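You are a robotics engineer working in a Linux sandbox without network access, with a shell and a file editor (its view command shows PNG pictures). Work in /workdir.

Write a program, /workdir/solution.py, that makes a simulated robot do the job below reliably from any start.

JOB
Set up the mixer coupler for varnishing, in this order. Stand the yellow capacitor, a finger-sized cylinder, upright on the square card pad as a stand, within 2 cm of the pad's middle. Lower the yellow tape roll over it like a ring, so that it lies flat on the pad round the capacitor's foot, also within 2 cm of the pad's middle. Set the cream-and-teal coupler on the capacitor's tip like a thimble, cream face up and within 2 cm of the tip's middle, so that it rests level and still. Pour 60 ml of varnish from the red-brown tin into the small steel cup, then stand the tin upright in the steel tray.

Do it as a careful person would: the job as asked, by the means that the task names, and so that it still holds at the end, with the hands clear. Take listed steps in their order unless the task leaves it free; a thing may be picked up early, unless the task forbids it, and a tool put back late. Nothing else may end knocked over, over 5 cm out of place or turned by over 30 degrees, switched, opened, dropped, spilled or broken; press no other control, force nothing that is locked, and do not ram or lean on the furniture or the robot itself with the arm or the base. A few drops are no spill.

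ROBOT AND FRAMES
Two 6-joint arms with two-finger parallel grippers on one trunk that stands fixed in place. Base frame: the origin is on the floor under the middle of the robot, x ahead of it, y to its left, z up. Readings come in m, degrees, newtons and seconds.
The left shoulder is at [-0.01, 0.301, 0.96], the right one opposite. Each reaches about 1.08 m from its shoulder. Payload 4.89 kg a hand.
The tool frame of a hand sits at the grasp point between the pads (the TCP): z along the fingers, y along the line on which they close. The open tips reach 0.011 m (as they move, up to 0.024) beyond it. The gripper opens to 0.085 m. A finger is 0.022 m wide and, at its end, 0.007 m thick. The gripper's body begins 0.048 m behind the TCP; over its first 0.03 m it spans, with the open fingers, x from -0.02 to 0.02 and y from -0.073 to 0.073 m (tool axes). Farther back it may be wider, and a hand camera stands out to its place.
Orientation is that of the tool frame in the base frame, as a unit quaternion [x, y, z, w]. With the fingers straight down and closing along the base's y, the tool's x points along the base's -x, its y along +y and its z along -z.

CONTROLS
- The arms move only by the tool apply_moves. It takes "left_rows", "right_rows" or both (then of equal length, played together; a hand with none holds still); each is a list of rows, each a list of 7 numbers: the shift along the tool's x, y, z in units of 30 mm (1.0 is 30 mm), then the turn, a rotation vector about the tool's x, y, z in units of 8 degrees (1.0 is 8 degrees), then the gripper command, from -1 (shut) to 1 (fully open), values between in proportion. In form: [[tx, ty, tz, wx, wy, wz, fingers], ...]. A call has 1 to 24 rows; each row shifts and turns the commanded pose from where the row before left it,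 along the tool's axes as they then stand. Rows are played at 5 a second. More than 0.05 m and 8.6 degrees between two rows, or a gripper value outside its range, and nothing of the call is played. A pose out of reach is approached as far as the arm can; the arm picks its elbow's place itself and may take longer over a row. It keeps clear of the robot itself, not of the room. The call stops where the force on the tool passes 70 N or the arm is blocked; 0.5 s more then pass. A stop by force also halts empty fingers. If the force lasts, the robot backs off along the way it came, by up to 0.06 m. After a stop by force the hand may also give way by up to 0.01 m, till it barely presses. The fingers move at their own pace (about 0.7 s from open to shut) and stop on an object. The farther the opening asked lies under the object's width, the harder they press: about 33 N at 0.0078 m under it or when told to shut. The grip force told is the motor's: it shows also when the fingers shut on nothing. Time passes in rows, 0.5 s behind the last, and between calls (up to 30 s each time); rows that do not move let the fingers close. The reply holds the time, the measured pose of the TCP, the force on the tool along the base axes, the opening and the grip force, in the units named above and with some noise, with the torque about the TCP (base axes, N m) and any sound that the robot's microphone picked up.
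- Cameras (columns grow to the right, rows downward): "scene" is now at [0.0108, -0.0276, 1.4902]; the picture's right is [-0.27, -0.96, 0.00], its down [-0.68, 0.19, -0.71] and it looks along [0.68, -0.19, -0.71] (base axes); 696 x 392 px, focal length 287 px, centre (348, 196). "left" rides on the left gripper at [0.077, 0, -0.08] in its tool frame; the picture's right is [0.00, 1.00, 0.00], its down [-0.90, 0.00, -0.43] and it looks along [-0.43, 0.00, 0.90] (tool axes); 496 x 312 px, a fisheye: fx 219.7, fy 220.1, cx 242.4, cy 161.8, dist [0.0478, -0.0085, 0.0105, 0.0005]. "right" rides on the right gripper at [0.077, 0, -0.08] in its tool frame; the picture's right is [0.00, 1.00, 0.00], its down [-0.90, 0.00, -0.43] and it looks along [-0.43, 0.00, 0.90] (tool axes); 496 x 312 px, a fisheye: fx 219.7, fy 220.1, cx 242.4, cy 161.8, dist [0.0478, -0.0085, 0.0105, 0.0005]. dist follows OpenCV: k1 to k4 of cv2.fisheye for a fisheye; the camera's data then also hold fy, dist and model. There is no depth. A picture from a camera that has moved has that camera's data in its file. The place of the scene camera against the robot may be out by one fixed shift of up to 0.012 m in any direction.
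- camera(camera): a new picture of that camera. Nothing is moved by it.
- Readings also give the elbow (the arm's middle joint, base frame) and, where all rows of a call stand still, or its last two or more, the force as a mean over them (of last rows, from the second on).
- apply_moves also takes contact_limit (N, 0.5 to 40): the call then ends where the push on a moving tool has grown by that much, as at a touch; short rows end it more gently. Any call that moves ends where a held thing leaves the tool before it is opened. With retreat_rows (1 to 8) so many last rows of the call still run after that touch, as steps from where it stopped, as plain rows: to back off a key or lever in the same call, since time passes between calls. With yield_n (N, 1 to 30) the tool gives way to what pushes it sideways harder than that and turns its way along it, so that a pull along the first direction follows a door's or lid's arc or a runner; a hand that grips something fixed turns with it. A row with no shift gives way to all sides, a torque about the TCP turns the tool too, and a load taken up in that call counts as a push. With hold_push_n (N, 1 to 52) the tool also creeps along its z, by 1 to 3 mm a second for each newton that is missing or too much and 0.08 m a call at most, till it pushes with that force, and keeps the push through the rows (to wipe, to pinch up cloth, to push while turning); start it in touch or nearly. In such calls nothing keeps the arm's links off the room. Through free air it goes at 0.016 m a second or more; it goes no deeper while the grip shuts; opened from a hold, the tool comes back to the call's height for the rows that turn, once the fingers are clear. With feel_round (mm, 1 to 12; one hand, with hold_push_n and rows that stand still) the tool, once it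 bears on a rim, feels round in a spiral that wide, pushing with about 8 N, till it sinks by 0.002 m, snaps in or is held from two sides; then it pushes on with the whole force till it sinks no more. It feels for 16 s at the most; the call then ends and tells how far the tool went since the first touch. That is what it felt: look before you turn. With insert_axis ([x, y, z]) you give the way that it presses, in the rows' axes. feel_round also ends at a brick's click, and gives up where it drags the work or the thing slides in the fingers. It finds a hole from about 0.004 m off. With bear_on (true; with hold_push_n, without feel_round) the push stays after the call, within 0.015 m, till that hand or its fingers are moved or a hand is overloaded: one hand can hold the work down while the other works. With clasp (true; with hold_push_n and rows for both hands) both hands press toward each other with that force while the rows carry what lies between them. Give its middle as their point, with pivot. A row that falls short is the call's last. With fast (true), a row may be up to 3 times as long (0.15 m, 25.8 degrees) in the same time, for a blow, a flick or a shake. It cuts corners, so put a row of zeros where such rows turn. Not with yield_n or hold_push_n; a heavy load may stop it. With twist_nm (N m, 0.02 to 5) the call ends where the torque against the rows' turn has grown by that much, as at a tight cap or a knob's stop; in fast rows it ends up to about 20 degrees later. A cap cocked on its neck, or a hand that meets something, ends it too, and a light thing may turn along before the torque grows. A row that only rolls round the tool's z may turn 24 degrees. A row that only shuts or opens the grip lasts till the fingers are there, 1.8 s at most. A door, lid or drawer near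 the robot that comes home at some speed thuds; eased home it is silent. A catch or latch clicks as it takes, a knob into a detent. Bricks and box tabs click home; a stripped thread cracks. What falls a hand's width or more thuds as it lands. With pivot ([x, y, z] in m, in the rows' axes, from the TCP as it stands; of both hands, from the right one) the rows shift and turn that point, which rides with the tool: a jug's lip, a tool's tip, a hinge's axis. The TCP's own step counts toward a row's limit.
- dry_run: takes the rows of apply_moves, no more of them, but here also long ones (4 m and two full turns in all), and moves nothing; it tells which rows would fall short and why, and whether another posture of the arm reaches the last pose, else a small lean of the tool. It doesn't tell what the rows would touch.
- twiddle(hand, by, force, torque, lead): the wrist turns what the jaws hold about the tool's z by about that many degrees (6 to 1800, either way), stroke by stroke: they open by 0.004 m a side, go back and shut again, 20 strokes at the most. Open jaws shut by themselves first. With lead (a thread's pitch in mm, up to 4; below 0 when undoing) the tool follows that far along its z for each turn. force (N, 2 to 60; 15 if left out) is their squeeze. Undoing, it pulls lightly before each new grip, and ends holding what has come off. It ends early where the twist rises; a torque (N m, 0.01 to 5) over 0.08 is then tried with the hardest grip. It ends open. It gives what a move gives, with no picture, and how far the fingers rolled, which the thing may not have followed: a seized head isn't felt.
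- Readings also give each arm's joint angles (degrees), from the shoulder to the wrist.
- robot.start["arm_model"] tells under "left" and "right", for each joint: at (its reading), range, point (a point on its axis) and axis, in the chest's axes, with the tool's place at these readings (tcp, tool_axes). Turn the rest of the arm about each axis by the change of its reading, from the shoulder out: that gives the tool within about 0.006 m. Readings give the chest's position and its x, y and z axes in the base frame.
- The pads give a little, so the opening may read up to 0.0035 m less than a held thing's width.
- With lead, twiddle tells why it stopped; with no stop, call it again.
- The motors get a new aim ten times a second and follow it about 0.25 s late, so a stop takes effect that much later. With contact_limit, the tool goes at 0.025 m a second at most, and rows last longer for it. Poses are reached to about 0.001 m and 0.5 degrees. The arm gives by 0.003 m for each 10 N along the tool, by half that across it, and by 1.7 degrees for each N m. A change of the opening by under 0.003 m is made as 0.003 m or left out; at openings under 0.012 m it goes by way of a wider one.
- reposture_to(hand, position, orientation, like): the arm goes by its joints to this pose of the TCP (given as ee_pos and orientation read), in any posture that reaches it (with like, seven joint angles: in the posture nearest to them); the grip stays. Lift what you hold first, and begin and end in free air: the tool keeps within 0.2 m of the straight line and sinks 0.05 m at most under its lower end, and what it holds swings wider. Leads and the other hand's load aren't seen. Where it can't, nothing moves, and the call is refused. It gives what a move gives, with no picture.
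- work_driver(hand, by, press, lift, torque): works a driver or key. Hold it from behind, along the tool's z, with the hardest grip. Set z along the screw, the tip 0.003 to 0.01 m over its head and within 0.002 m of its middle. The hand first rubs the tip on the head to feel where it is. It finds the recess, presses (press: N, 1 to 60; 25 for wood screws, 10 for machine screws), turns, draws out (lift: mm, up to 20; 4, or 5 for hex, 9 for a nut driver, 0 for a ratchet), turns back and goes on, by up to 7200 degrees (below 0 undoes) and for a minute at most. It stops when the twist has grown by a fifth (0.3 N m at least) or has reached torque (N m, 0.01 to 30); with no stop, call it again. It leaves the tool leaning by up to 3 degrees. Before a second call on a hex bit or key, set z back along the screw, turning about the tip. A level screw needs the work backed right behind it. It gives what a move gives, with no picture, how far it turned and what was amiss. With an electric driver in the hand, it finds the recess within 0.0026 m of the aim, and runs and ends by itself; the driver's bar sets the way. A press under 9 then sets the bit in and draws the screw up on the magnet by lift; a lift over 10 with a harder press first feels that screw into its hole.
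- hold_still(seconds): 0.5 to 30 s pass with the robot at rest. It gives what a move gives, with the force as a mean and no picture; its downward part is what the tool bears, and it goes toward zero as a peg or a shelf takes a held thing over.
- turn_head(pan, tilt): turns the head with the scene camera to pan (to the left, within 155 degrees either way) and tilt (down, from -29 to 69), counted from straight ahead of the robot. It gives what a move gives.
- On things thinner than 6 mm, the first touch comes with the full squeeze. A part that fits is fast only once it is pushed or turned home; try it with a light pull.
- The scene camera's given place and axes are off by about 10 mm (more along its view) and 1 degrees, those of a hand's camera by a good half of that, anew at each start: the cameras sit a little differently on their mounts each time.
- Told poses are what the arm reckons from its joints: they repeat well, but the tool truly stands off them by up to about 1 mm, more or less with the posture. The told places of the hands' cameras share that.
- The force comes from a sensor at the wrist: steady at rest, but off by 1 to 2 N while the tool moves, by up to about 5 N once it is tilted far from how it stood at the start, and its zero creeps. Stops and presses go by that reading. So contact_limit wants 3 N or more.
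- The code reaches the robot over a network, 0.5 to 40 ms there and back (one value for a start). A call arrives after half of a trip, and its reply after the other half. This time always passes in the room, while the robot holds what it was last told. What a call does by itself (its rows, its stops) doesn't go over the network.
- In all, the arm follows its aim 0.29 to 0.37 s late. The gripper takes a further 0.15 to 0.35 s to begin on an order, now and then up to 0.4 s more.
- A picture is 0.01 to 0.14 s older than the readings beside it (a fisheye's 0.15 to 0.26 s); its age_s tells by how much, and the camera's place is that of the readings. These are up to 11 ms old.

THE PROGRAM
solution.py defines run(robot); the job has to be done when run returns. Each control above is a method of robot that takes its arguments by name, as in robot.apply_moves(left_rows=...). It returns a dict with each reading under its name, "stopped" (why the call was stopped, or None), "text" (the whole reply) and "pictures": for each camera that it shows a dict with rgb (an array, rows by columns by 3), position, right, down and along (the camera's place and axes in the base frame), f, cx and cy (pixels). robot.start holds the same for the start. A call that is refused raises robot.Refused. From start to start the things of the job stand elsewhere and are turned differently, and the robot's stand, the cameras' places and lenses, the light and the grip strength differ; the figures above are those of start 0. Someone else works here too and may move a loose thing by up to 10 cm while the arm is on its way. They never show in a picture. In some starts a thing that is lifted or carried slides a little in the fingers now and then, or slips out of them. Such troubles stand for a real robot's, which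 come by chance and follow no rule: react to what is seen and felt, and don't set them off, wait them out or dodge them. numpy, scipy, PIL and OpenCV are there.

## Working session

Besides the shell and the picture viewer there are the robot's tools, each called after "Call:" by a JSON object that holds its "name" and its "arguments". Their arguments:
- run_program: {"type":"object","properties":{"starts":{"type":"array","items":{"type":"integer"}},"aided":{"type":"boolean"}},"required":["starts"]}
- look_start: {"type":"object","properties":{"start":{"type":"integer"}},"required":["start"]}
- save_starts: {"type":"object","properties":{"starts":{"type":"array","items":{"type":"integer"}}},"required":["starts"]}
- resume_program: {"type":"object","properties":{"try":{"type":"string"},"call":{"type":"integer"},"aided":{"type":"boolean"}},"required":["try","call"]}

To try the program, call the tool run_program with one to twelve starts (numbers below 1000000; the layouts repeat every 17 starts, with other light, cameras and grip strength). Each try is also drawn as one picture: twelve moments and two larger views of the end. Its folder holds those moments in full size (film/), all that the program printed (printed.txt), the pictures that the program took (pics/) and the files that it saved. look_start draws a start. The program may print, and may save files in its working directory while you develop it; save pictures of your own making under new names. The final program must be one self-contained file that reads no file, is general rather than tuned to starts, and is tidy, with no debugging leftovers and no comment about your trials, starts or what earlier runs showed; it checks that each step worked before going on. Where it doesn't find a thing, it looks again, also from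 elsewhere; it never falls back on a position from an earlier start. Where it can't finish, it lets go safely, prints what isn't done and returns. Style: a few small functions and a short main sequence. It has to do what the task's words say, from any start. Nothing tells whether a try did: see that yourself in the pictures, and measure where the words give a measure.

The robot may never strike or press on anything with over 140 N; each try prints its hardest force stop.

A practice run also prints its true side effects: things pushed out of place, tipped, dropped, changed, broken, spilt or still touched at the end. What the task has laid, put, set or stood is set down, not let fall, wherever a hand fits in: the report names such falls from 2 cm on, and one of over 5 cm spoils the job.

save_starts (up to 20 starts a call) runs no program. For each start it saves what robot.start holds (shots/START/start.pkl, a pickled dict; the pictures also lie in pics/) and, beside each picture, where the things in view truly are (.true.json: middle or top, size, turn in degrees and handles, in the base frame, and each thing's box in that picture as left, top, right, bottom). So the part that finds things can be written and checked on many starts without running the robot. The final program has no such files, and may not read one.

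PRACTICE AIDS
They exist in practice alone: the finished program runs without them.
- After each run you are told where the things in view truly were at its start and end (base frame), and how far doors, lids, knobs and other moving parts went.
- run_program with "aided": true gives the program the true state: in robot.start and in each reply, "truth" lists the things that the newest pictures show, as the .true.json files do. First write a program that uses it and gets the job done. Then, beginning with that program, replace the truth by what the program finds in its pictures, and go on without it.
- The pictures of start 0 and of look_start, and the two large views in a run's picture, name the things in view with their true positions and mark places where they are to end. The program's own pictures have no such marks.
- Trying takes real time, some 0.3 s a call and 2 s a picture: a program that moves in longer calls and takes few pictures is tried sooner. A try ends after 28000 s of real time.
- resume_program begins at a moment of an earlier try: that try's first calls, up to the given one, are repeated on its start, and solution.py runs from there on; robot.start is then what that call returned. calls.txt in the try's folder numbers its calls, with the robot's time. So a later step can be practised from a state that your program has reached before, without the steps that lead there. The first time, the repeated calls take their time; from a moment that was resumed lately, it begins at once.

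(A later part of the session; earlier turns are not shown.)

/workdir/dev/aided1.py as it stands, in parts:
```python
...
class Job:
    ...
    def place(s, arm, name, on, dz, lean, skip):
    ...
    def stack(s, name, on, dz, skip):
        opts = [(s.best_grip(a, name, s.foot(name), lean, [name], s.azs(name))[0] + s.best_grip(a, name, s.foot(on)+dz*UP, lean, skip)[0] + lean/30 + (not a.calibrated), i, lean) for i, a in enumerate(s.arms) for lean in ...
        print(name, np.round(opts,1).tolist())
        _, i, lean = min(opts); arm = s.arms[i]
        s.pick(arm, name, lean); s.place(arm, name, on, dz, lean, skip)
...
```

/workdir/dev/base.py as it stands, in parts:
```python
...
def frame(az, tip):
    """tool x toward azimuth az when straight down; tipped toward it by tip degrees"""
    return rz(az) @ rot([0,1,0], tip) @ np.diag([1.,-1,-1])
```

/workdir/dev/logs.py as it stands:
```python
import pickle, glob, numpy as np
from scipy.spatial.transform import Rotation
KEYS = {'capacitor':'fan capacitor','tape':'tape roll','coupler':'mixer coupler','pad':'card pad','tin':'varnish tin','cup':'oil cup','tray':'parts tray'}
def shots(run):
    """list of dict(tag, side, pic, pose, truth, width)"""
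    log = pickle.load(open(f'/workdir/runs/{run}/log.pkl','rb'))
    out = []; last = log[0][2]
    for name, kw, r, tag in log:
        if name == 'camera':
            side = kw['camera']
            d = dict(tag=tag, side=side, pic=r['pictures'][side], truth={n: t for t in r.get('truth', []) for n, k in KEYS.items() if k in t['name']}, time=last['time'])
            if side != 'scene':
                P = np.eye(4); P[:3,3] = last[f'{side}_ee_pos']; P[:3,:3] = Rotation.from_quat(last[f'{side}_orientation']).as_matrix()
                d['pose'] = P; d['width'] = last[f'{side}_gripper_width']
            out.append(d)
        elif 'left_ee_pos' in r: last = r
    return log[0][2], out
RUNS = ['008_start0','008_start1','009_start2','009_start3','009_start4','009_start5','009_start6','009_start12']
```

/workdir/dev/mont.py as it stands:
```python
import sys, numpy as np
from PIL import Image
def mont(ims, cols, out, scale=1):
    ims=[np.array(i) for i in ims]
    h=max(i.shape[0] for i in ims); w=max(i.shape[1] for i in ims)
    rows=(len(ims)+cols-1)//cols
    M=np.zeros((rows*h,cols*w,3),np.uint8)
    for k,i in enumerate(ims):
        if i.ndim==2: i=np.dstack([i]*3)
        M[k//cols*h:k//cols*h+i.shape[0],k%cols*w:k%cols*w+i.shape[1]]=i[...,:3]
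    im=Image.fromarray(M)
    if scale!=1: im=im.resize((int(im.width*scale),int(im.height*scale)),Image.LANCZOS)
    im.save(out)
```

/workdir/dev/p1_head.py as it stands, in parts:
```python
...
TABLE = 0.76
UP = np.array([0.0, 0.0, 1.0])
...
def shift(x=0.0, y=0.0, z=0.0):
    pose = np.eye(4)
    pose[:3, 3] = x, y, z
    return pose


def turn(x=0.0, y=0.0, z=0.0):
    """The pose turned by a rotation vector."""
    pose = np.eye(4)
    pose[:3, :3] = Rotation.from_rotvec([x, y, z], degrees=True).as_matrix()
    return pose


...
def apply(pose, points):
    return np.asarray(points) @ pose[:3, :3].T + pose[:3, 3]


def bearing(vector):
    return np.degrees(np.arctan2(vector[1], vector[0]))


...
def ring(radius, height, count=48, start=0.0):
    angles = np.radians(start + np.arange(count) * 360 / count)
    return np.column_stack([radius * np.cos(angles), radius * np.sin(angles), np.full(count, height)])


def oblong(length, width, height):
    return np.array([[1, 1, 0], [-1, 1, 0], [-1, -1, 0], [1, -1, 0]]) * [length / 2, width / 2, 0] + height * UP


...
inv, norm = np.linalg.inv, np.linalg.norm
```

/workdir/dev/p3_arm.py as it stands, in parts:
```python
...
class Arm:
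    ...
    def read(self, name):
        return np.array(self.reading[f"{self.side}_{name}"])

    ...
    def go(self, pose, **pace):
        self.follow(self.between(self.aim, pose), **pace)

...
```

View /workdir/pics/m.png

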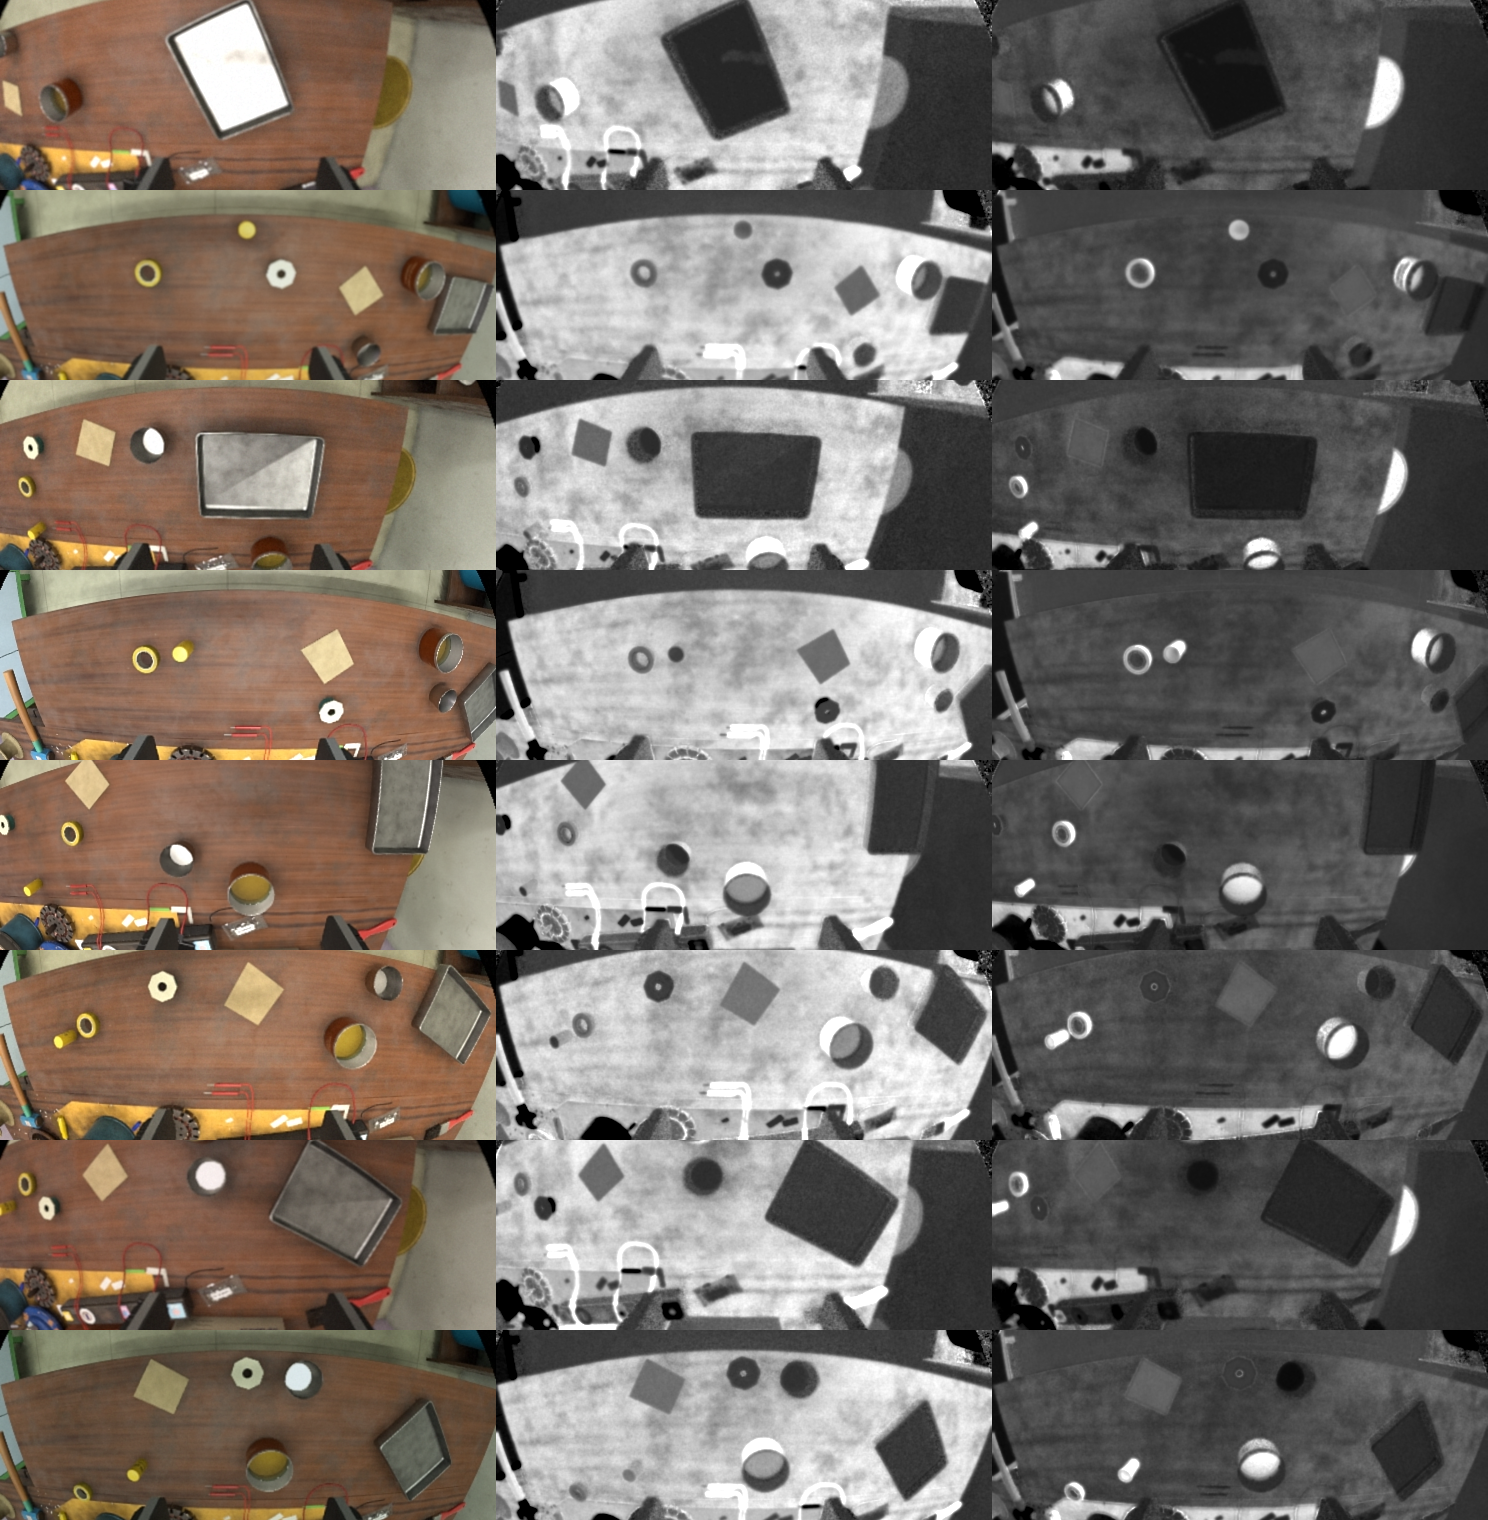

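```bash
cd /workdir/dev && cat > p2_see.py <<'EOF'

# ---------------------------------------------------------------- the things

@dataclass
class Kind:
    """What a thing looks like and how it is held."""
    half: tuple         # radius, or half length and half width
    height: float
    turns: range        # the turns about its axis at which it looks different
    zones: list         # seen from above: (from, to, colour), counted outward from its edge
    edges: list         # (corners of a convex part, weights of red, green and blue that are high inside it)
    hold: tuple = None  # the grip point's height on the thing and its z in the tool frame

    def outside(self, x, y):
        """How far places in the thing's frame lie outside its edge, seen from above."""
        if len(self.half) == 1:
            return np.hypot(x, y) - self.half[0]
        return np.maximum(abs(x) - self.half[0], abs(y) - self.half[1])


def drum(radius, low, high, count=48):
    return np.vstack([ring(radius, low, count), ring(radius, high, count)])


YELLOW, LIGHT, DARK, GREY = (0, 1, -0.7), (0, 0.5, 0.5), (0, -0.5, -0.5), (-1.4, 1, 0.8)
KINDS = {
    "capacitor": Kind((0.013,), 0.052, range(1), [(-1, -0.003, "yellow"), (0.005, 0.014, "plain")],
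                      [(drum(0.0132, 0, 0.051), YELLOW)], (0.036, 0.008)),
    "tape": Kind((0.026,), 0.018, range(1),
                 [(-1, -0.012, "plain"), (-0.006, -0.001, "yellow"), (0.004, 0.012, "plain")],
                 [(drum(0.026, 0, 0.018), YELLOW), (ring(0.0175, 0.018), DARK)], (0.0125, 0.015)),
    "coupler": Kind((0.025,), 0.026, range(0, 45, 15),
                    [(-1, -0.02, "dim"), (-0.013, -0.003, "cream"), (0.004, 0.012, "dim")],
                    [(drum(0.026, 0.022, 0.026, 8), LIGHT), (ring(0.008, 0.026), DARK)], (0.023, 0.009)),
    "pad": Kind((0.04, 0.04), 0.003, range(0, 90, 15), [(-1, -0.004, "card"), (0.004, 0.012, "wood")],
                [(oblong(0.08, 0.08, 0.003), (0, 1, 0))]),
    "tin": Kind((0.041,), 0.065, range(1),
                [(-1, -0.012, "varnish"), (-0.01, -0.002, "lining"), (0.004, 0.012, "warm")],
                [(ring(0.041, 0.065), GREY)], (0.043, 0.0)),
    "cup": Kind((0.031,), 0.045, range(1), [(-1, -0.018, "steel"), (-0.018, -0.003, "steel"), (0.005, 0.014, "wood")],
                [(ring(0.031, 0.045), GREY)]),
    "tray": Kind((0.08, 0.11), 0.035, range(0, 180, 10), [(-1, -0.005, "steel"), (0.008, 0.025, "wood")],
                 [(oblong(0.16, 0.22, 0.035), GREY)]),
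}


# ---------------------------------------------------------------- seeing

def ramp(values, low, high):
    return np.clip((values - low) / (high - low), 0, 1)


def sample(image, pixels):
    pixels = pixels.astype(np.float32)
    return cv2.remap(image, pixels[..., 0], pixels[..., 1], cv2.INTER_LINEAR)


class View:
    """A hand camera's picture, its colours measured against the wood of the bench."""

    def __init__(self, picture, tool, opening, mount):
        self.picture, self.tool, self.mount = picture, tool, mount
        self.told = shift(*picture["position"])
        self.told[:3, :3] = np.column_stack([picture["right"], picture["down"], picture["along"]])
        rgb = cv2.GaussianBlur(picture["rgb"].astype(np.float32), (0, 0), 0.6) + 6
        r, g, b = np.log(rgb).transpose(2, 0, 1)
        wood = (abs(r - g - 0.34) < 0.16) & (abs(g - b - 0.21) < 0.19) & (g > 3.7)
        self.rgb = rgb / np.median(rgb[wood] if wood.any() else rgb.reshape(-1, 3), axis=0)
        r, g, b = np.log(self.rgb).transpose(2, 0, 1)
        pale, yellow, bright = ramp(r - g, -0.07, -0.15), ramp(g - b, 0.17, 0.3), ramp(g, 0.3, 0.55)
        steel = ramp(r - g, -0.12, -0.2) * ramp(g - b, 0.05, -0.03)
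        self.colours = {"yellow": yellow * ramp(r - g, 0.1, 0), "plain": 1 - yellow, "dim": 1 - bright,
                        "cream": ramp(r - g, -0.17, -0.23) * bright * (1 - yellow), "steel": steel,
                        "card": pale * bright * (1 - yellow) * ramp(g - b, -0.06, 0.0), "warm": 1 - pale,
                        "wood": (1 - steel) * (1 - bright) * (1 - yellow), "varnish": np.sqrt(yellow),
                        "lining": np.maximum(steel, yellow * ramp(r - g, 0.1, 0))}
        rows, columns = np.indices(g.shape)
        self.clear = np.float32(np.hypot(columns - picture["cx"], rows - picture["cy"]) < 240)
        for side in (-1, 1):
            self.hide(tool, [[x, side * y, z] for x in (-0.014, 0.014) for y, z in
                             [(opening / 2 - 0.001, 0.024 - 0.15 * opening), (opening / 2 + 0.01, 0.024 - 0.15 * opening),
                              (opening / 2 - 0.001, -0.03), (0.01, -0.065), (0.08, -0.065)]])

    @property
    def camera(self):
        return self.told @ self.mount

    def pixels(self, points):
        """Where points of the base frame lie in the picture."""
        x, y, z = np.moveaxis(apply(inv(self.camera), points), -1, 0)
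        off = np.hypot(x, y) + 1e-9
        angle = np.arctan2(off, z)
        bend = angle * np.polyval([*self.picture["dist"][::-1], 1], angle ** 2) / off
        return np.stack([self.picture["cx"] + self.picture["f"] * x * bend,
                         self.picture["cy"] + self.picture["fy"] * y * bend], -1)

    def outline(self, pose, corners, count=64):
        """Evenly spaced points round a convex body as the camera sees it, in the body's frame."""
        seen = apply(inv(self.camera) @ pose, corners)
        order = cv2.convexHull(np.float32(seen[:, :2] / np.maximum(seen[:, 2:], 1e-3)), returnPoints=False).ravel()
        order = np.append(order, order[0])
        way = np.append(0, np.cumsum(norm(np.diff(seen[order] / norm(seen[order], axis=1)[:, None], axis=0), axis=1)))
        stops = (np.arange(count) + 0.5) / count * way[-1]
        return np.column_stack([np.interp(stops, way, values) for values in np.array(corners)[order].T])

    def hide(self, pose, corners):
        cv2.fillPoly(self.clear, [np.int32(self.pixels(apply(pose, self.outline(pose, corners))).round())], 0)

    def likeness(self, kind, xs, ys, level):
        """For a grid of places: how much the picture looks like the kind there (0..1), and how well it shows them."""
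        pixels = self.pixels(np.stack(np.meshgrid(xs, ys, [level + kind.height], indexing="ij"), -1)[:, :, 0])
        clear = sample(self.clear, pixels)
        colours = [sample(self.colours[colour], pixels) * clear for _, _, colour in kind.zones]
        cells = int((norm(kind.half) + 0.03) / (xs[1] - xs[0]))
        x, y = (np.indices((2 * cells + 1,) * 2) - cells) * (xs[1] - xs[0])
        best, shown = np.zeros_like(clear), np.ones_like(clear)
        for angle in np.radians(kind.turns if len(kind.half) > 1 else [0]):
            outside = kind.outside(x * np.cos(angle) + y * np.sin(angle), y * np.cos(angle) - x * np.sin(angle))
            like = 1
            for (low, high, _), colour in zip(kind.zones, colours):
                zone = np.float32((low <= outside) & (outside <= high))
                seen = cv2.filter2D(clear, -1, zone / zone.sum(), borderType=cv2.BORDER_CONSTANT)
                like = like * cv2.filter2D(colour, -1, zone / zone.sum(), borderType=cv2.BORDER_CONSTANT) / np.maximum(seen, 0.3)
                shown = np.minimum(shown, seen)
            best = np.maximum(best, like)
        return best, shown
EOF
cat > lib.py <<'EOF'
import sys
src = ''.join(open('/workdir/dev/'+f).read() for f in ('p1_head.py','p2_see.py'))
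exec(src, globals())
from logs import *
from mont import mont
def tpose(name, t):
    return shift(*t['centre']) @ shift(z=-KINDS[name].height/2) @ turn(z=t['yaw'])
def view(s, mount=None): return View(s['pic'], s['pose'], s['width'], np.eye(4) if mount is None else mount)
EOF
cat > t_mask.py <<'EOF'
from lib import *
st,S = shots('009_start3')
ims=[]
for i in (2,18,19,27,35,51):
    v = view(S[i]); im = S[i]['pic']['rgb'].copy(); im[v.clear<.5,2] = 200; ims.append(im)
mont(ims,3,'../pics/m.png')
EOF
python t_mask.py
```

```text
(no output)
```

View /workdir/pics/m.png

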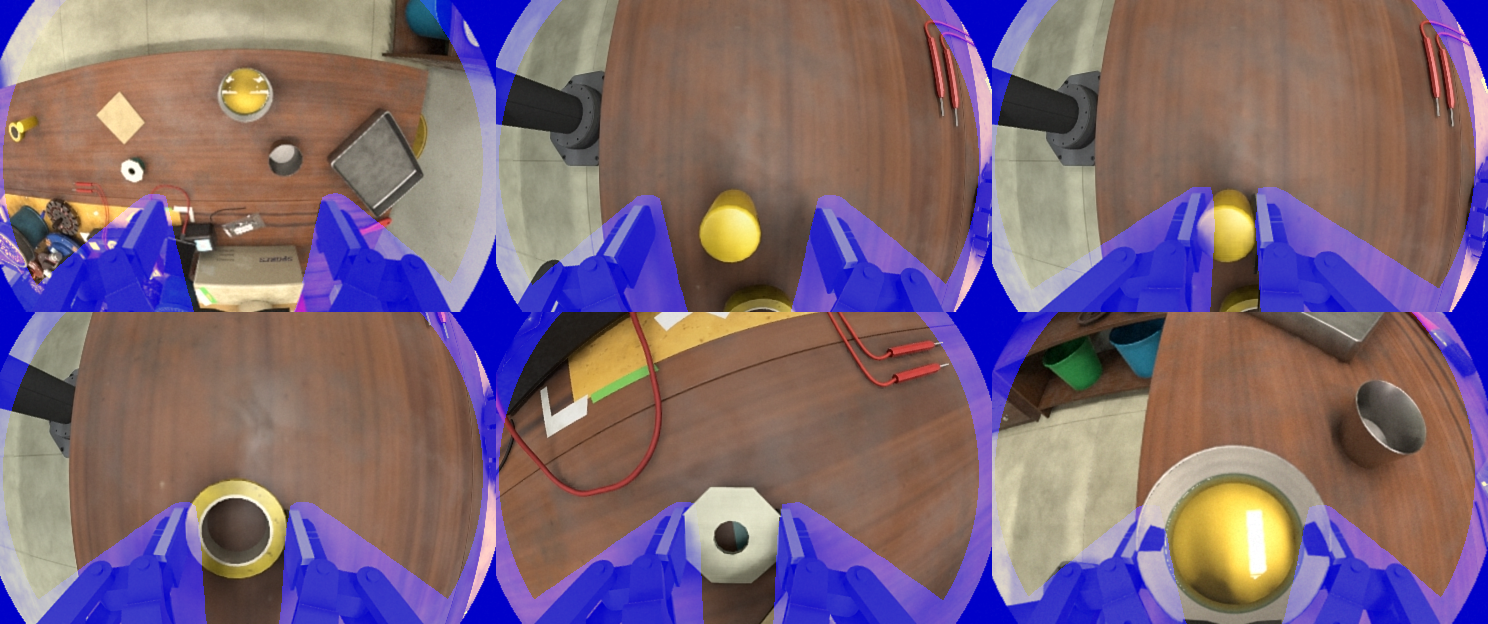

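```bash
cd /workdir/dev && python - <<'EOF'
import re
s = open('p2_see.py').read()
a = s.index("        for side in (-1, 1):\n            self.hide(tool")
b = s.index("    @property\n    def camera")
s = s[:a] + '''        tip = 0.024 - 0.15 * opening
        finger = [(opening / 2, tip), (opening / 2 + 0.009, tip), (0.4 * opening, -0.06), (0.05 + 0.3 * opening, -0.06)]
        for side in (-1, 1):
            self.hide(tool, [[x, side * y, z] for x in (-0.014, 0.014) for y, z in finger])

''' + s[b:]
s += '''

def search(views, name, middle, reach, level=TABLE):
    """The place within reach of a middle that looks most like the thing in the views, and how much (0..1)."""
    kind = KINDS[name]
    cell, rim = max(0.002, kind.half[0] / 20), norm(kind.half) + 0.03
    xs, ys = [np.arange(at - far - rim, at + far + rim, cell) for at, far in zip(middle, reach)]
    total, weights = 0, 0.05
    for view in views:
        like, shown = view.likeness(kind, xs, ys, level)
        x, y, z = view.camera[:3, 3]
        steep = 1 / (1 + ((xs[:, None] - x) ** 2 + (ys - y) ** 2) / (z - level) ** 2)
        weight = ramp(shown, 0.4, 0.9) * steep ** 2
        total, weights = total + like * weight, weights + weight
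    score = total / weights * (abs(xs[:, None] - middle[0]) <= reach[0]) * (abs(ys - middle[1]) <= reach[1])
    row, column = np.unravel_index(score.argmax(), score.shape)
    return shift(xs[row], ys[column], level), float(score.max()), (score, xs, ys)
'''
open('p2_see.py','w').write(s)
EOF
cat > t_search.py <<'EOF'
from lib import *
import time
for run in RUNS:
    st,S = shots(run)
    V = [view(s) for s in S if s['tag']=='survey']
    T = {}
    for s in S[:10]: T.update(s['truth'])
    V = [V[i] for i in (1,2,3,6,7,8)]
    line = run; t0=time.time()
    for n in KINDS:
        p, sc, (m,xs,ys) = search(V, n, (.75,0), (.35,.8))
        c = T[n]['centre']; d = np.hypot(xs[:,None]-c[0], ys-c[1])
        near = m[d<.02].max(); far = m*(d>.025+KINDS[n].half[0]); i,j = np.unravel_index(far.argmax(), far.shape)
        line += f"\n   {n:10s} err {1000*norm(p[:2,3]-c[:2]):4.0f} true {near:.2f} false {far.max():.2f} at {xs[i]:.2f},{ys[j]:.2f}" if far.max()>.5*near or near<.45 else f' {n[:3]} {near:.2f}/{far.max():.2f}'
    print(line, round(time.time()-t0,1))
EOF
python t_search.py
```

```text
008_start0
   capacitor  err    4 true 0.84 false 0.53 at 1.03,-0.22 tap 0.72/0.27 cou 0.91/0.37 pad 0.93/0.21
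   tin        err  517 true 0.51 false 0.71 at 0.93,-0.60
   cup        err    3 true 0.76 false 0.75 at 0.55,0.71
   tray       err    4 true 0.94 false 0.57 at 0.53,0.29 9.1
008_start1
   capacitor  err    7 true 0.74 false 0.53 at 0.95,-0.02
   tape       err    1 true 0.30 false 0.21 at 1.04,-0.04
   coupler    err    2 true 0.47 false 0.31 at 0.74,-0.30 pad 0.86/0.19
   tin        err  904 true 0.53 false 0.71 at 0.98,-0.59
   cup        err    4 true 0.73 false 0.65 at 0.55,0.74
   tray       err    8 true 0.89 false 0.63 at 0.57,0.43 8.4
009_start2
   capacitor  err  224 true 0.51 false 0.53 at 0.95,-0.03 tap 0.56/0.22 cou 0.71/0.29 pad 0.83/0.22
   tin        err  967 true 0.23 false 0.69 at 0.99,-0.60
   cup        err   11 true 0.91 false 0.66 at 0.56,0.74
   tray       err   13 true 0.97 false 0.62 at 0.56,0.43 8.2
009_start3
   capacitor  err  341 true 0.53 false 0.53 at 1.00,0.01
   tape       err    6 true 0.40 false 0.20 at 0.99,-0.28 cou 0.86/0.34 pad 0.93/0.16
   tin        err  891 true 0.63 false 0.70 at 0.97,-0.55
   cup        err    3 true 0.94 false 0.57 at 0.55,0.77
   tray       err    7 true 0.71 false 0.64 at 0.57,0.45 8.7
009_start4
   capacitor  err    4 true 0.70 false 0.55 at 1.09,-0.54
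   tape       err    8 true 0.41 false 0.26 at 1.06,-0.20 cou 0.90/0.38 pad 0.78/0.24
   tin        err  875 true 0.33 false 0.68 at 0.95,-0.56
   cup        err    9 true 0.90 false 0.56 at 0.53,0.77
   tray       err   15 true 0.54 false 0.47 at 0.52,-0.31 8.8
009_start5
   capacitor  err   11 true 0.83 false 0.50 at 0.90,-0.02
   tape       err   11 true 0.41 false 0.23 at 1.05,-0.24 cou 0.86/0.42 pad 0.84/0.22
   tin        err  689 true 0.47 false 0.69 at 0.94,-0.59
   cup        err    4 true 0.93 false 0.66 at 0.54,0.74
   tray       err    4 true 0.81 false 0.51 at 0.53,-0.03 8.6
009_start6
   capacitor  err    7 true 0.84 false 0.55 at 0.91,-0.03
   tape       err    7 true 0.47 false 0.28 at 1.02,-0.24 cou 0.89/0.37 pad 0.94/0.23
   tin        err  872 true 0.46 false 0.78 at 0.90,-0.59
   cup        err    9 true 0.93 false 0.50 at 0.71,-0.14 tra 0.95/0.37 8.5
009_start12
   capacitor  err    1 true 0.72 false 0.52 at 0.90,-0.52
   tape       err    8 true 0.39 false 0.22 at 0.95,-0.59 cou 0.76/0.30 pad 0.90/0.20
   tin        err  538 true 0.36 false 0.71 at 0.98,-0.59
   cup        err    2 true 0.88 false 0.61 at 0.56,0.74
   tray       err    6 true 0.95 false 0.62 at 0.57,0.43 8.3
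```

```bash
cd /workdir/dev && python - <<'EOF'
s = open('p2_see.py').read()
a = s.index("    def likeness(")
s = s[:a] + '''    def edges(self, pose, corners, weights, reach):
        """Look across a part's outline for its edge: (points of the part, normals, pixels found, contrasts)."""
        points = self.outline(pose, corners)
        pixels = self.pixels(apply(pose, points))
        along = np.roll(pixels, -1, 0) - np.roll(pixels, 1, 0)
        normals = along[:, ::-1] * [1, -1] / (norm(along, axis=1)[:, None] + 1e-9)
        steps = np.arange(-reach - 2, reach + 2.1, 0.25)
        lines = pixels[:, None] + steps[:, None] * normals[:, None]
        profiles = cv2.GaussianBlur(sample(self.rgb, lines) @ np.float32(weights), (7, 3), 0)
        drops, steps = profiles[:, :-12] - profiles[:, 12:], steps[6:-6]
        peaks = (drops[:, 1:-1] >= drops[:, :-2]) & (drops[:, 1:-1] > drops[:, 2:])
        liked = drops[:, 1:-1] * peaks * np.exp(-0.5 * (steps[1:-1] / reach) ** 2)
        best, rows = liked.argmax(1) + 1, np.arange(len(points))
        before, peak, after = (drops[rows, best + near] for near in (-1, 0, 1))
        offsets = steps[best] + 0.25 * np.clip((after - before) / (4 * peak - 2 * before - 2 * after + 1e-9), -1, 1)
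        shown = sample(self.clear, pixels[None])[0] > 0.5
        found = pixels + offsets[:, None] * normals
        return points[shown], normals[shown], found[shown], (peak * (liked.max(1) > 0))[shown]

''' + s[a:]
s += '''

def fit(views, parts, place, slack, reaches=(8, 4, 2, 2)):
    """Fit outlines to edges. place(numbers) gives a pose for each part; slack says how far each number may go.

    Returns the numbers and the share of the outlines along which an edge was found.
    """
    def misses(numbers):
        poses = place(numbers * slack)
        return np.concatenate([((view.pixels(apply(poses[part], points)) - found) * normals).sum(1)
                               for view, part, points, normals, found, _ in marks])

    numbers, slack = np.zeros(len(slack)), np.array(slack)
    for reach in reaches:
        poses = place(numbers * slack)
        marks = [(view, part, *view.edges(poses[part], *parts[part], reach)) for view in views for part in range(len(parts))]
        trust = ramp(np.concatenate([mark[-1] for mark in marks]), 0.03, 0.15)
        if len(trust) < 20 * len(views):
            return numbers * slack, 0.0
        numbers = least_squares(lambda trial: np.append(misses(trial) * trust, trial), numbers,
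                                loss="cauchy", f_scale=reach / 4, xtol=1e-3, ftol=1e-4).x
    fit.last = marks, misses(numbers), trust
    return numbers * slack, float(np.mean(trust * (abs(misses(numbers)) < 1)))


def nudged(pose, numbers):
    """A pose shifted and turned in its own frame."""
    return pose @ shift(*numbers[:3]) @ turn(*numbers[3:6])


STANDING = (0.01, 0.01, 0.0003, 0, 0, 20)


def refine(view, name, pose, slack=STANDING, **options):
    """The thing's pose near a given one at which its outline fits best, and how well (0..1)."""
    parts = KINDS[name].edges
    numbers, share = fit([view], parts, lambda numbers: [nudged(pose, numbers)] * len(parts), slack, **options)
    return nudged(pose, numbers), share
'''
open('p2_see.py','w').write(s)
EOF
cat >> lib.py <<'EOF'
def draw(v, K=3, half=70, centre=None):
    marks, miss, trust = fit.last
    im = cv2.resize(v.picture['rgb'], None, fx=K, fy=K, interpolation=cv2.INTER_CUBIC)
    k = 0; allp = []
    for vv, part, P, N, F, C in marks:
        for n, f in zip(N, F):
            if vv is v:
                q = f + n*miss[k]; allp.append(q)
                cv2.circle(im, tuple(np.int32((q+.5)*K)), 1, (0,0,255), -1)
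                cv2.circle(im, tuple(np.int32((f+.5)*K)), 1, (0,255,0) if trust[k]>.5 and abs(miss[k])<1 else (255,0,0), -1)
            k += 1
    c = np.int32((np.mean(allp,0) if centre is None else centre)*K)
    im = cv2.copyMakeBorder(im, half*K, half*K, half*K, half*K, cv2.BORDER_CONSTANT)
    c = np.clip(c, 0, [496*K, 312*K])
    return im[c[1]:c[1]+2*half*K, c[0]:c[0]+2*half*K].copy()
EOF
cat > t_fit.py <<'EOF'
from lib import *
import time
ims=[]
for run in ['009_start3','008_start1','009_start12','009_start6']:
    st,S = shots(run); T={}
    for s in S[:10]: T.update(s['truth'])
    V = [view(s) for s in S[:10]]
    for n in KINDS:
        p = tpose(n, T[n]); v = min(V, key=lambda v: norm(v.camera[:2,3]-p[:2,3]))
        p0, sc, _ = search([v], n, p[:2,3], (.02,.02))
        t0=time.time()
        p1, sh = max((refine(v, n, p0@turn(z=a), reaches=(4,2,2)) for a in KINDS[n].turns), key=lambda r:r[1])
        p1, sh = refine(v, n, p1, reaches=(2,2))
        print(run, n, np.round((p1-p)[:3,3]*1000,1), round(bearing(p1[:,0])-T[n]['yaw']), round(sh,2), round(time.time()-t0,2))
        im = draw(v, 6, 35) if n != 'tray' else draw(v, 2, 105); ims.append(im)
mont(ims,7,'../pics/m.png', .65)
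EOF
python t_fit.py
```

```text
009_start3 capacitor [-1.6 -0.4  0. ] 0 0.95 0.05
009_start3 tape [-1.6 -2.6 -0. ] 10 1.0 0.04
009_start3 coupler [-1.9 -0.   0.1] -48 1.0 0.08
009_start3 pad [-3.5 -0.6  0.5] 27 0.62 0.09
009_start3 tin [-1.   0.2  0.7] -90 0.58 0.02
009_start3 cup [-2.7  3.1 -0.5] 21 0.47 0.02
009_start3 tray [-4.  -2.   3.9] 0 0.88 0.3
008_start1 capacitor [ 2.6 -4.2  0. ] -156 1.0 0.02
008_start1 tape [ 1.5 -5.9  0. ] -114 0.81 0.04
008_start1 coupler [ 1.3 -6.4  0.1] 0 1.0 0.07
008_start1 pad [-2.4 -3.1  0.5] 213 0.67 0.09
008_start1 tin [-1.4  1.4  0.6] 3 0.58 0.02
008_start1 cup [-6.2  3.4 -0.5] -178 0.45 0.02
008_start1 tray [-1.6  1.7  0.5] 180 0.97 0.28
009_start12 capacitor [-3.5 -1.7 -0. ] 162 1.0 0.03
009_start12 tape [-1.8 -1.6 -0. ] -88 0.57 0.06
009_start12 coupler [-3.3  0.2  0.1] -53 0.87 0.08
009_start12 pad [-6.   4.   0.5] 32 0.64 0.11
009_start12 tin [-7.  -1.5  0.6] 9 0.47 0.02
009_start12 cup [-3.5 -2.7 -0.5] 35 0.66 0.05
009_start12 tray [ 7.1 -1.6  5.4] 180 0.86 0.35
009_start6 capacitor [-3.9  5.5  0. ] 132 1.0 0.02
009_start6 tape [-4.8  7.7  0. ] -12 1.0 0.04
009_start6 coupler [-2.   5.9  0.1] 187 0.83 0.09
009_start6 pad [0.2 4.9 0.5] 122 0.65 0.11
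009_start6 tin [-3.2  4.6  0.6] -171 0.77 0.02
009_start6 cup [-6.2  7.3 -0.5] -60 0.77 0.05
009_start6 tray [-6.1  5.3  4.5] 0 1.0 0.34
```

View /workdir/pics/m.png

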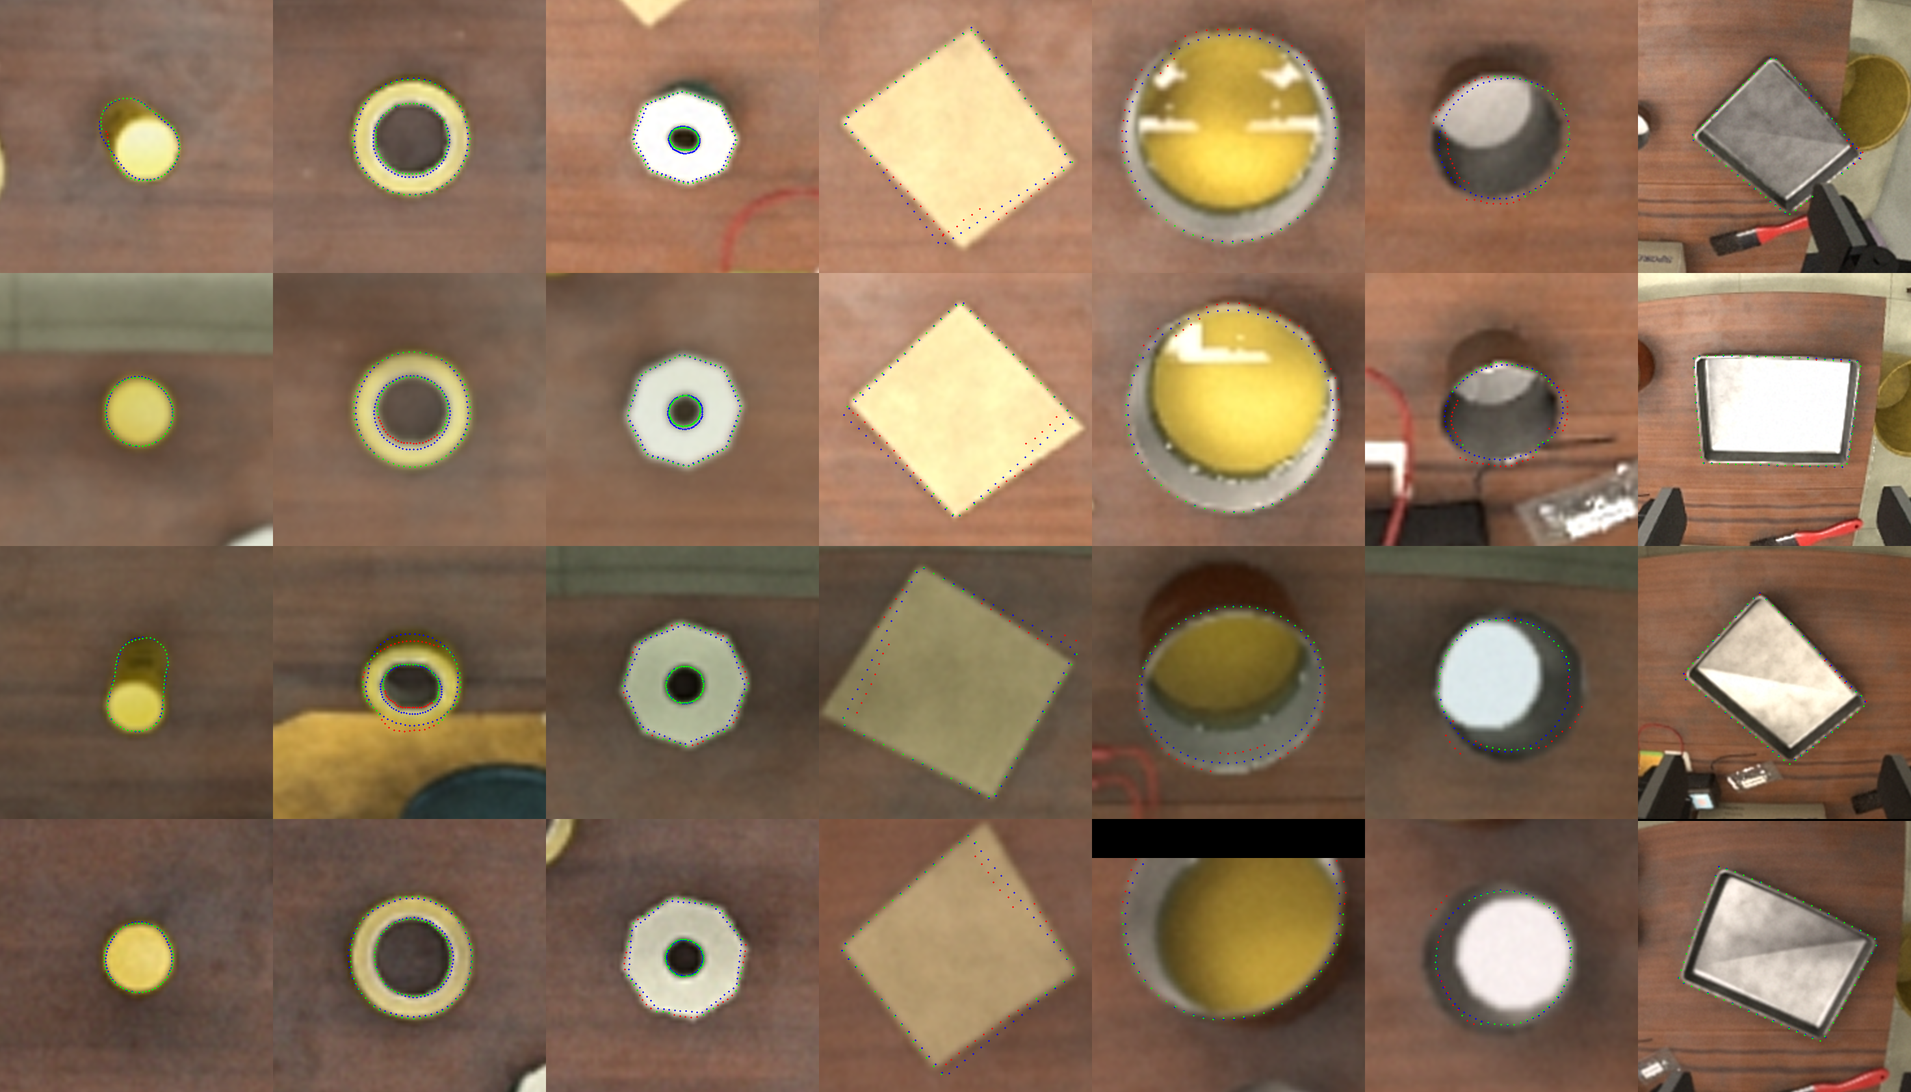

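```bash
cd /workdir/dev && python - <<'EOF'
s = open('p2_see.py').read()
s = s.replace('YELLOW, LIGHT, DARK, GREY = (0, 1, -0.7), (0, 0.5, 0.5), (0, -0.5, -0.5), (-1.4, 1, 0.8)\n','')
for a,b in [('YELLOW','"yellow"'),('LIGHT','"light"'),('DARK','"dark"'),('GREY','"grey"'),('(0, 1, 0))','"light")')]: s = s.replace(a,b)
s = s.replace('''        self.rgb = rgb / np.median(rgb[wood] if wood.any() else rgb.reshape(-1, 3), axis=0)
        r, g, b = np.log(self.rgb).transpose(2, 0, 1)
''','''        r, g, b = (rgb / np.median(rgb[wood] if wood.any() else rgb.reshape(-1, 3), axis=0)).transpose(2, 0, 1)
        self.tones = {"yellow": g - 0.7 * b, "light": (g + b) / 2, "dark": -(g + b) / 2, "grey": 1.5 * np.log(g / r)}
        r, g, b = np.log([r, g, b])
''')
s = s.replace("corners, weights, reach","corners, tone, reach").replace("sample(self.rgb, lines) @ np.float32(weights)","sample(self.tones[tone], lines)")
s = s.replace("def fit(views, parts, place, slack, reaches=(8, 4, 2, 2)):","def fit(views, parts, place, slack, reaches=(8, 4, 2, 2)):")
s = s.replace("ring(0.041, 0.065)","ring(0.042, 0.065)")
open('p2_see.py','w').write(s)
EOF
cat > t_cal.py <<'EOF'
from lib import *
import time, pickle
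def calibrate(views, name, pose):
    parts = KINDS[name].edges
    marks = []
    for v in views:
        p0, sc, _ = search([v], name, pose[:2,3], (.025,.025))
        p1, sh = max((refine(v, name, p0@turn(z=a), reaches=(6,3,2)) for a in KINDS[name].turns), key=lambda r:r[1])
        marks.append((v, p1, sh))
    # coarse: mount from the centres
    mid = KINDS[name].height*UP
    px = [v.pixels(apply(p, mid)) for v,p,sh in marks]
    slack = np.array([.007]*3+[1]*3+[.02,.02])
    def miss(x):
        x_ = x*slack
        for v in views: v.mount = nudged(np.eye(4), x_[:6])
        return np.append(np.concatenate([v.pixels(apply(shift(x_[6],x_[7])@pose, mid))-q for v,q in zip(views,px)]), .3*x)
    r = least_squares(miss, np.zeros(8), loss='soft_l1'); x0 = r.x*slack
    pose = shift(x0[6],x0[7])@pose
    def place(x):
        for v in views: v.mount = nudged(np.eye(4), x0[:6]+x[:6])
        return [nudged(pose, [x[6],x[7],0,0,0,x[8]])]*len(parts)
    x, sh = fit(views, parts, place, [.005]*3+[1]*3+[.01,.01,20], reaches=(3,2,2))
    p = place(x)[0]
    return x0[:6]+x[:6], p, sh, np.round([m[2] for m in marks],2), np.abs(r.fun[:-8]).max(), np.sqrt(np.mean(np.minimum(fit.last[1]**2,1)))
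if __name__ == '__main__':
  M = {}
  for run in RUNS:
    st,S = shots(run)
    for side in ('left','right'):
        C = [s for s in S if s['tag'].startswith('calib') and s['side']==side]
        if not C: continue
        name = C[0]['tag'].split()[1]; p = tpose(name, C[0]['truth'][name]); t0=time.time()
        m, q, sh, shs, cm, rms = calibrate([view(s) for s in C], name, p)
        M[run,side] = nudged(np.eye(4), m)
        print(run, side, name, len(C), np.round(m[:3]*1000,1), np.round(m[3:],2), 'err', np.round((q-p)[:2,3]*1000,1), round(sh,2), shs, round(cm,2), round(rms,2), round(time.time()-t0,1))
  pickle.dump(M, open('mounts.pkl','wb'))
EOF
python t_cal.py
```

```text
008_start0 right capacitor 7 [-2.2  3.9  2.8] [ 0.02 -0.29  0.49] err [-0.4  0.2] 0.96 [1.   0.92 0.95 1.   1.   1.   0.88] 0.62 0.37 0.4
008_start1 left capacitor 7 [-1.8  1.1 -2. ] [-0.14  0.1   0.13] err [-0.6  0.3] 0.96 [0.98 0.37 1.   0.97 1.   1.   0.75] 3.92 0.38 0.4
009_start2 left tin 7 [2.8 3.3 8.5] [ 0.53  1.38 -0.54] err [ 0.6 -0.9] 0.75 [0.97 1.   0.98 0.77 0.42 0.94 1.  ] 2.78 0.62 3.1
009_start2 right capacitor 7 [ 0.9 -4.2 -9.5] [-0.15 -0.06 -0.28] err [-0.1 -1.4] 1.0 [0.53 1.   1.   0.66 0.38 0.95 1.  ] 13.2 0.36 0.3
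009_start3 left tin 7 [2.2 2.2 1.4] [ 0.17 -0.38  0.23] err [ 0.3 -1.2] 0.79 [1.   1.   1.   1.   0.73 0.9  1.  ] 0.34 0.59 1.6
009_start3 right capacitor 7 [4.7 0.3 4.4] [-0.04 -0.57 -0.36] err [ 0.2 -0.5] 0.97 [1.   0.98 1.   1.   1.   1.   0.88] 0.56 0.35 1.7
009_start4 left tin 7 [-4.5  2.6 -1.9] [-0.5   0.22  0.55] err [-0.4  0.5] 0.8 [1.   1.   1.   1.   0.82 1.   1.  ] 0.32 0.59 0.5
009_start4 right capacitor 7 [6.7 0.6 1.2] [-0.42 -0.35  0.38] err [-0.5 -0.2] 0.98 [1.   0.97 1.   1.   1.   0.98 1.  ] 0.59 0.38 0.4
009_start5 right capacitor 7 [-1.9  1.8 -5.9] [-0.36 -0.56 -0.56] err [-0.1  0.2] 0.97 [0.97 1.   0.95 1.   0.83 1.   0.92] 0.47 0.34 0.3
009_start6 left tin 7 [-1.2  7.7  5.8] [ 0.77 -0.29 -0.22] err [-0.7  0.3] 0.71 [1.   0.83 0.8  0.81 0.73 0.69 0.78] 0.26 0.64 2.9
009_start6 right capacitor 7 [-3.   4.4  7.6] [ 0.74 -0.59 -0.01] err [0.1 0.3] 0.95 [1.   1.   0.98 1.   0.97 1.   0.81] 0.93 0.42 2.0
009_start12 left tin 7 [-1.4 -3.   1.7] [0.95 0.11 0.1 ] err [ 0.6 -1.6] 0.87 [0.78 1.   1.   0.73 0.43 1.   1.  ] 3.79 0.53 2.8
009_start12 right capacitor 7 [-1.8 -0.2  0.9] [-0.12 -0.   -0.11] err [-1.  -0.8] 0.96 [1.   1.   1.   1.   0.97 0.98 0.78] 0.43 0.33 0.6
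```

```bash
cd /workdir/dev && cat >> lib.py <<'EOF'
import pickle, os
MOUNTS = pickle.load(open('/workdir/dev/mounts.pkl','rb')) if os.path.exists('/workdir/dev/mounts.pkl') else {}
def cview(run, s): return view(s, MOUNTS[run, s['side']])
def ortho(v, pose, z, half, n=400):
    g = np.linspace(-half, half, n); X, Y = np.meshgrid(g, -g)
    px = v.pixels(apply(pose, np.stack([X,Y,np.full_like(X,z)],-1))).astype(np.float32)
    im = cv2.remap(v.picture['rgb'], px[...,0], px[...,1], cv2.INTER_CUBIC)
    for k in np.arange(-10,11)*.01:
        q = int(round((k+half)/2/half*(n-1)))
        if 0<=q<n: im[q,::6]=(0,0,255); im[::6,q]=(0,0,255)
    return im
def tagged(S, tag): return [s for s in S if s['tag']==tag]
EOF
cat > t_shape.py <<'EOF'
from lib import *
ims=[]
for run in ['009_start3','009_start4','009_start6']:
    st,S = shots(run)
    for tag,n,z,half in [('near capacitor','pad',.003,.06),('around tape','tape',.018,.04),('around coupler','coupler',.026,.04),('cupend','cup',.045,.05)]:
        s = tagged(S,tag)[0]; ims.append(ortho(cview(run,s), tpose(n,s['truth'][n]), z, half))
mont(ims,4,'../pics/m.png')
EOF
python t_shape.py
```

```text
(no output)
```

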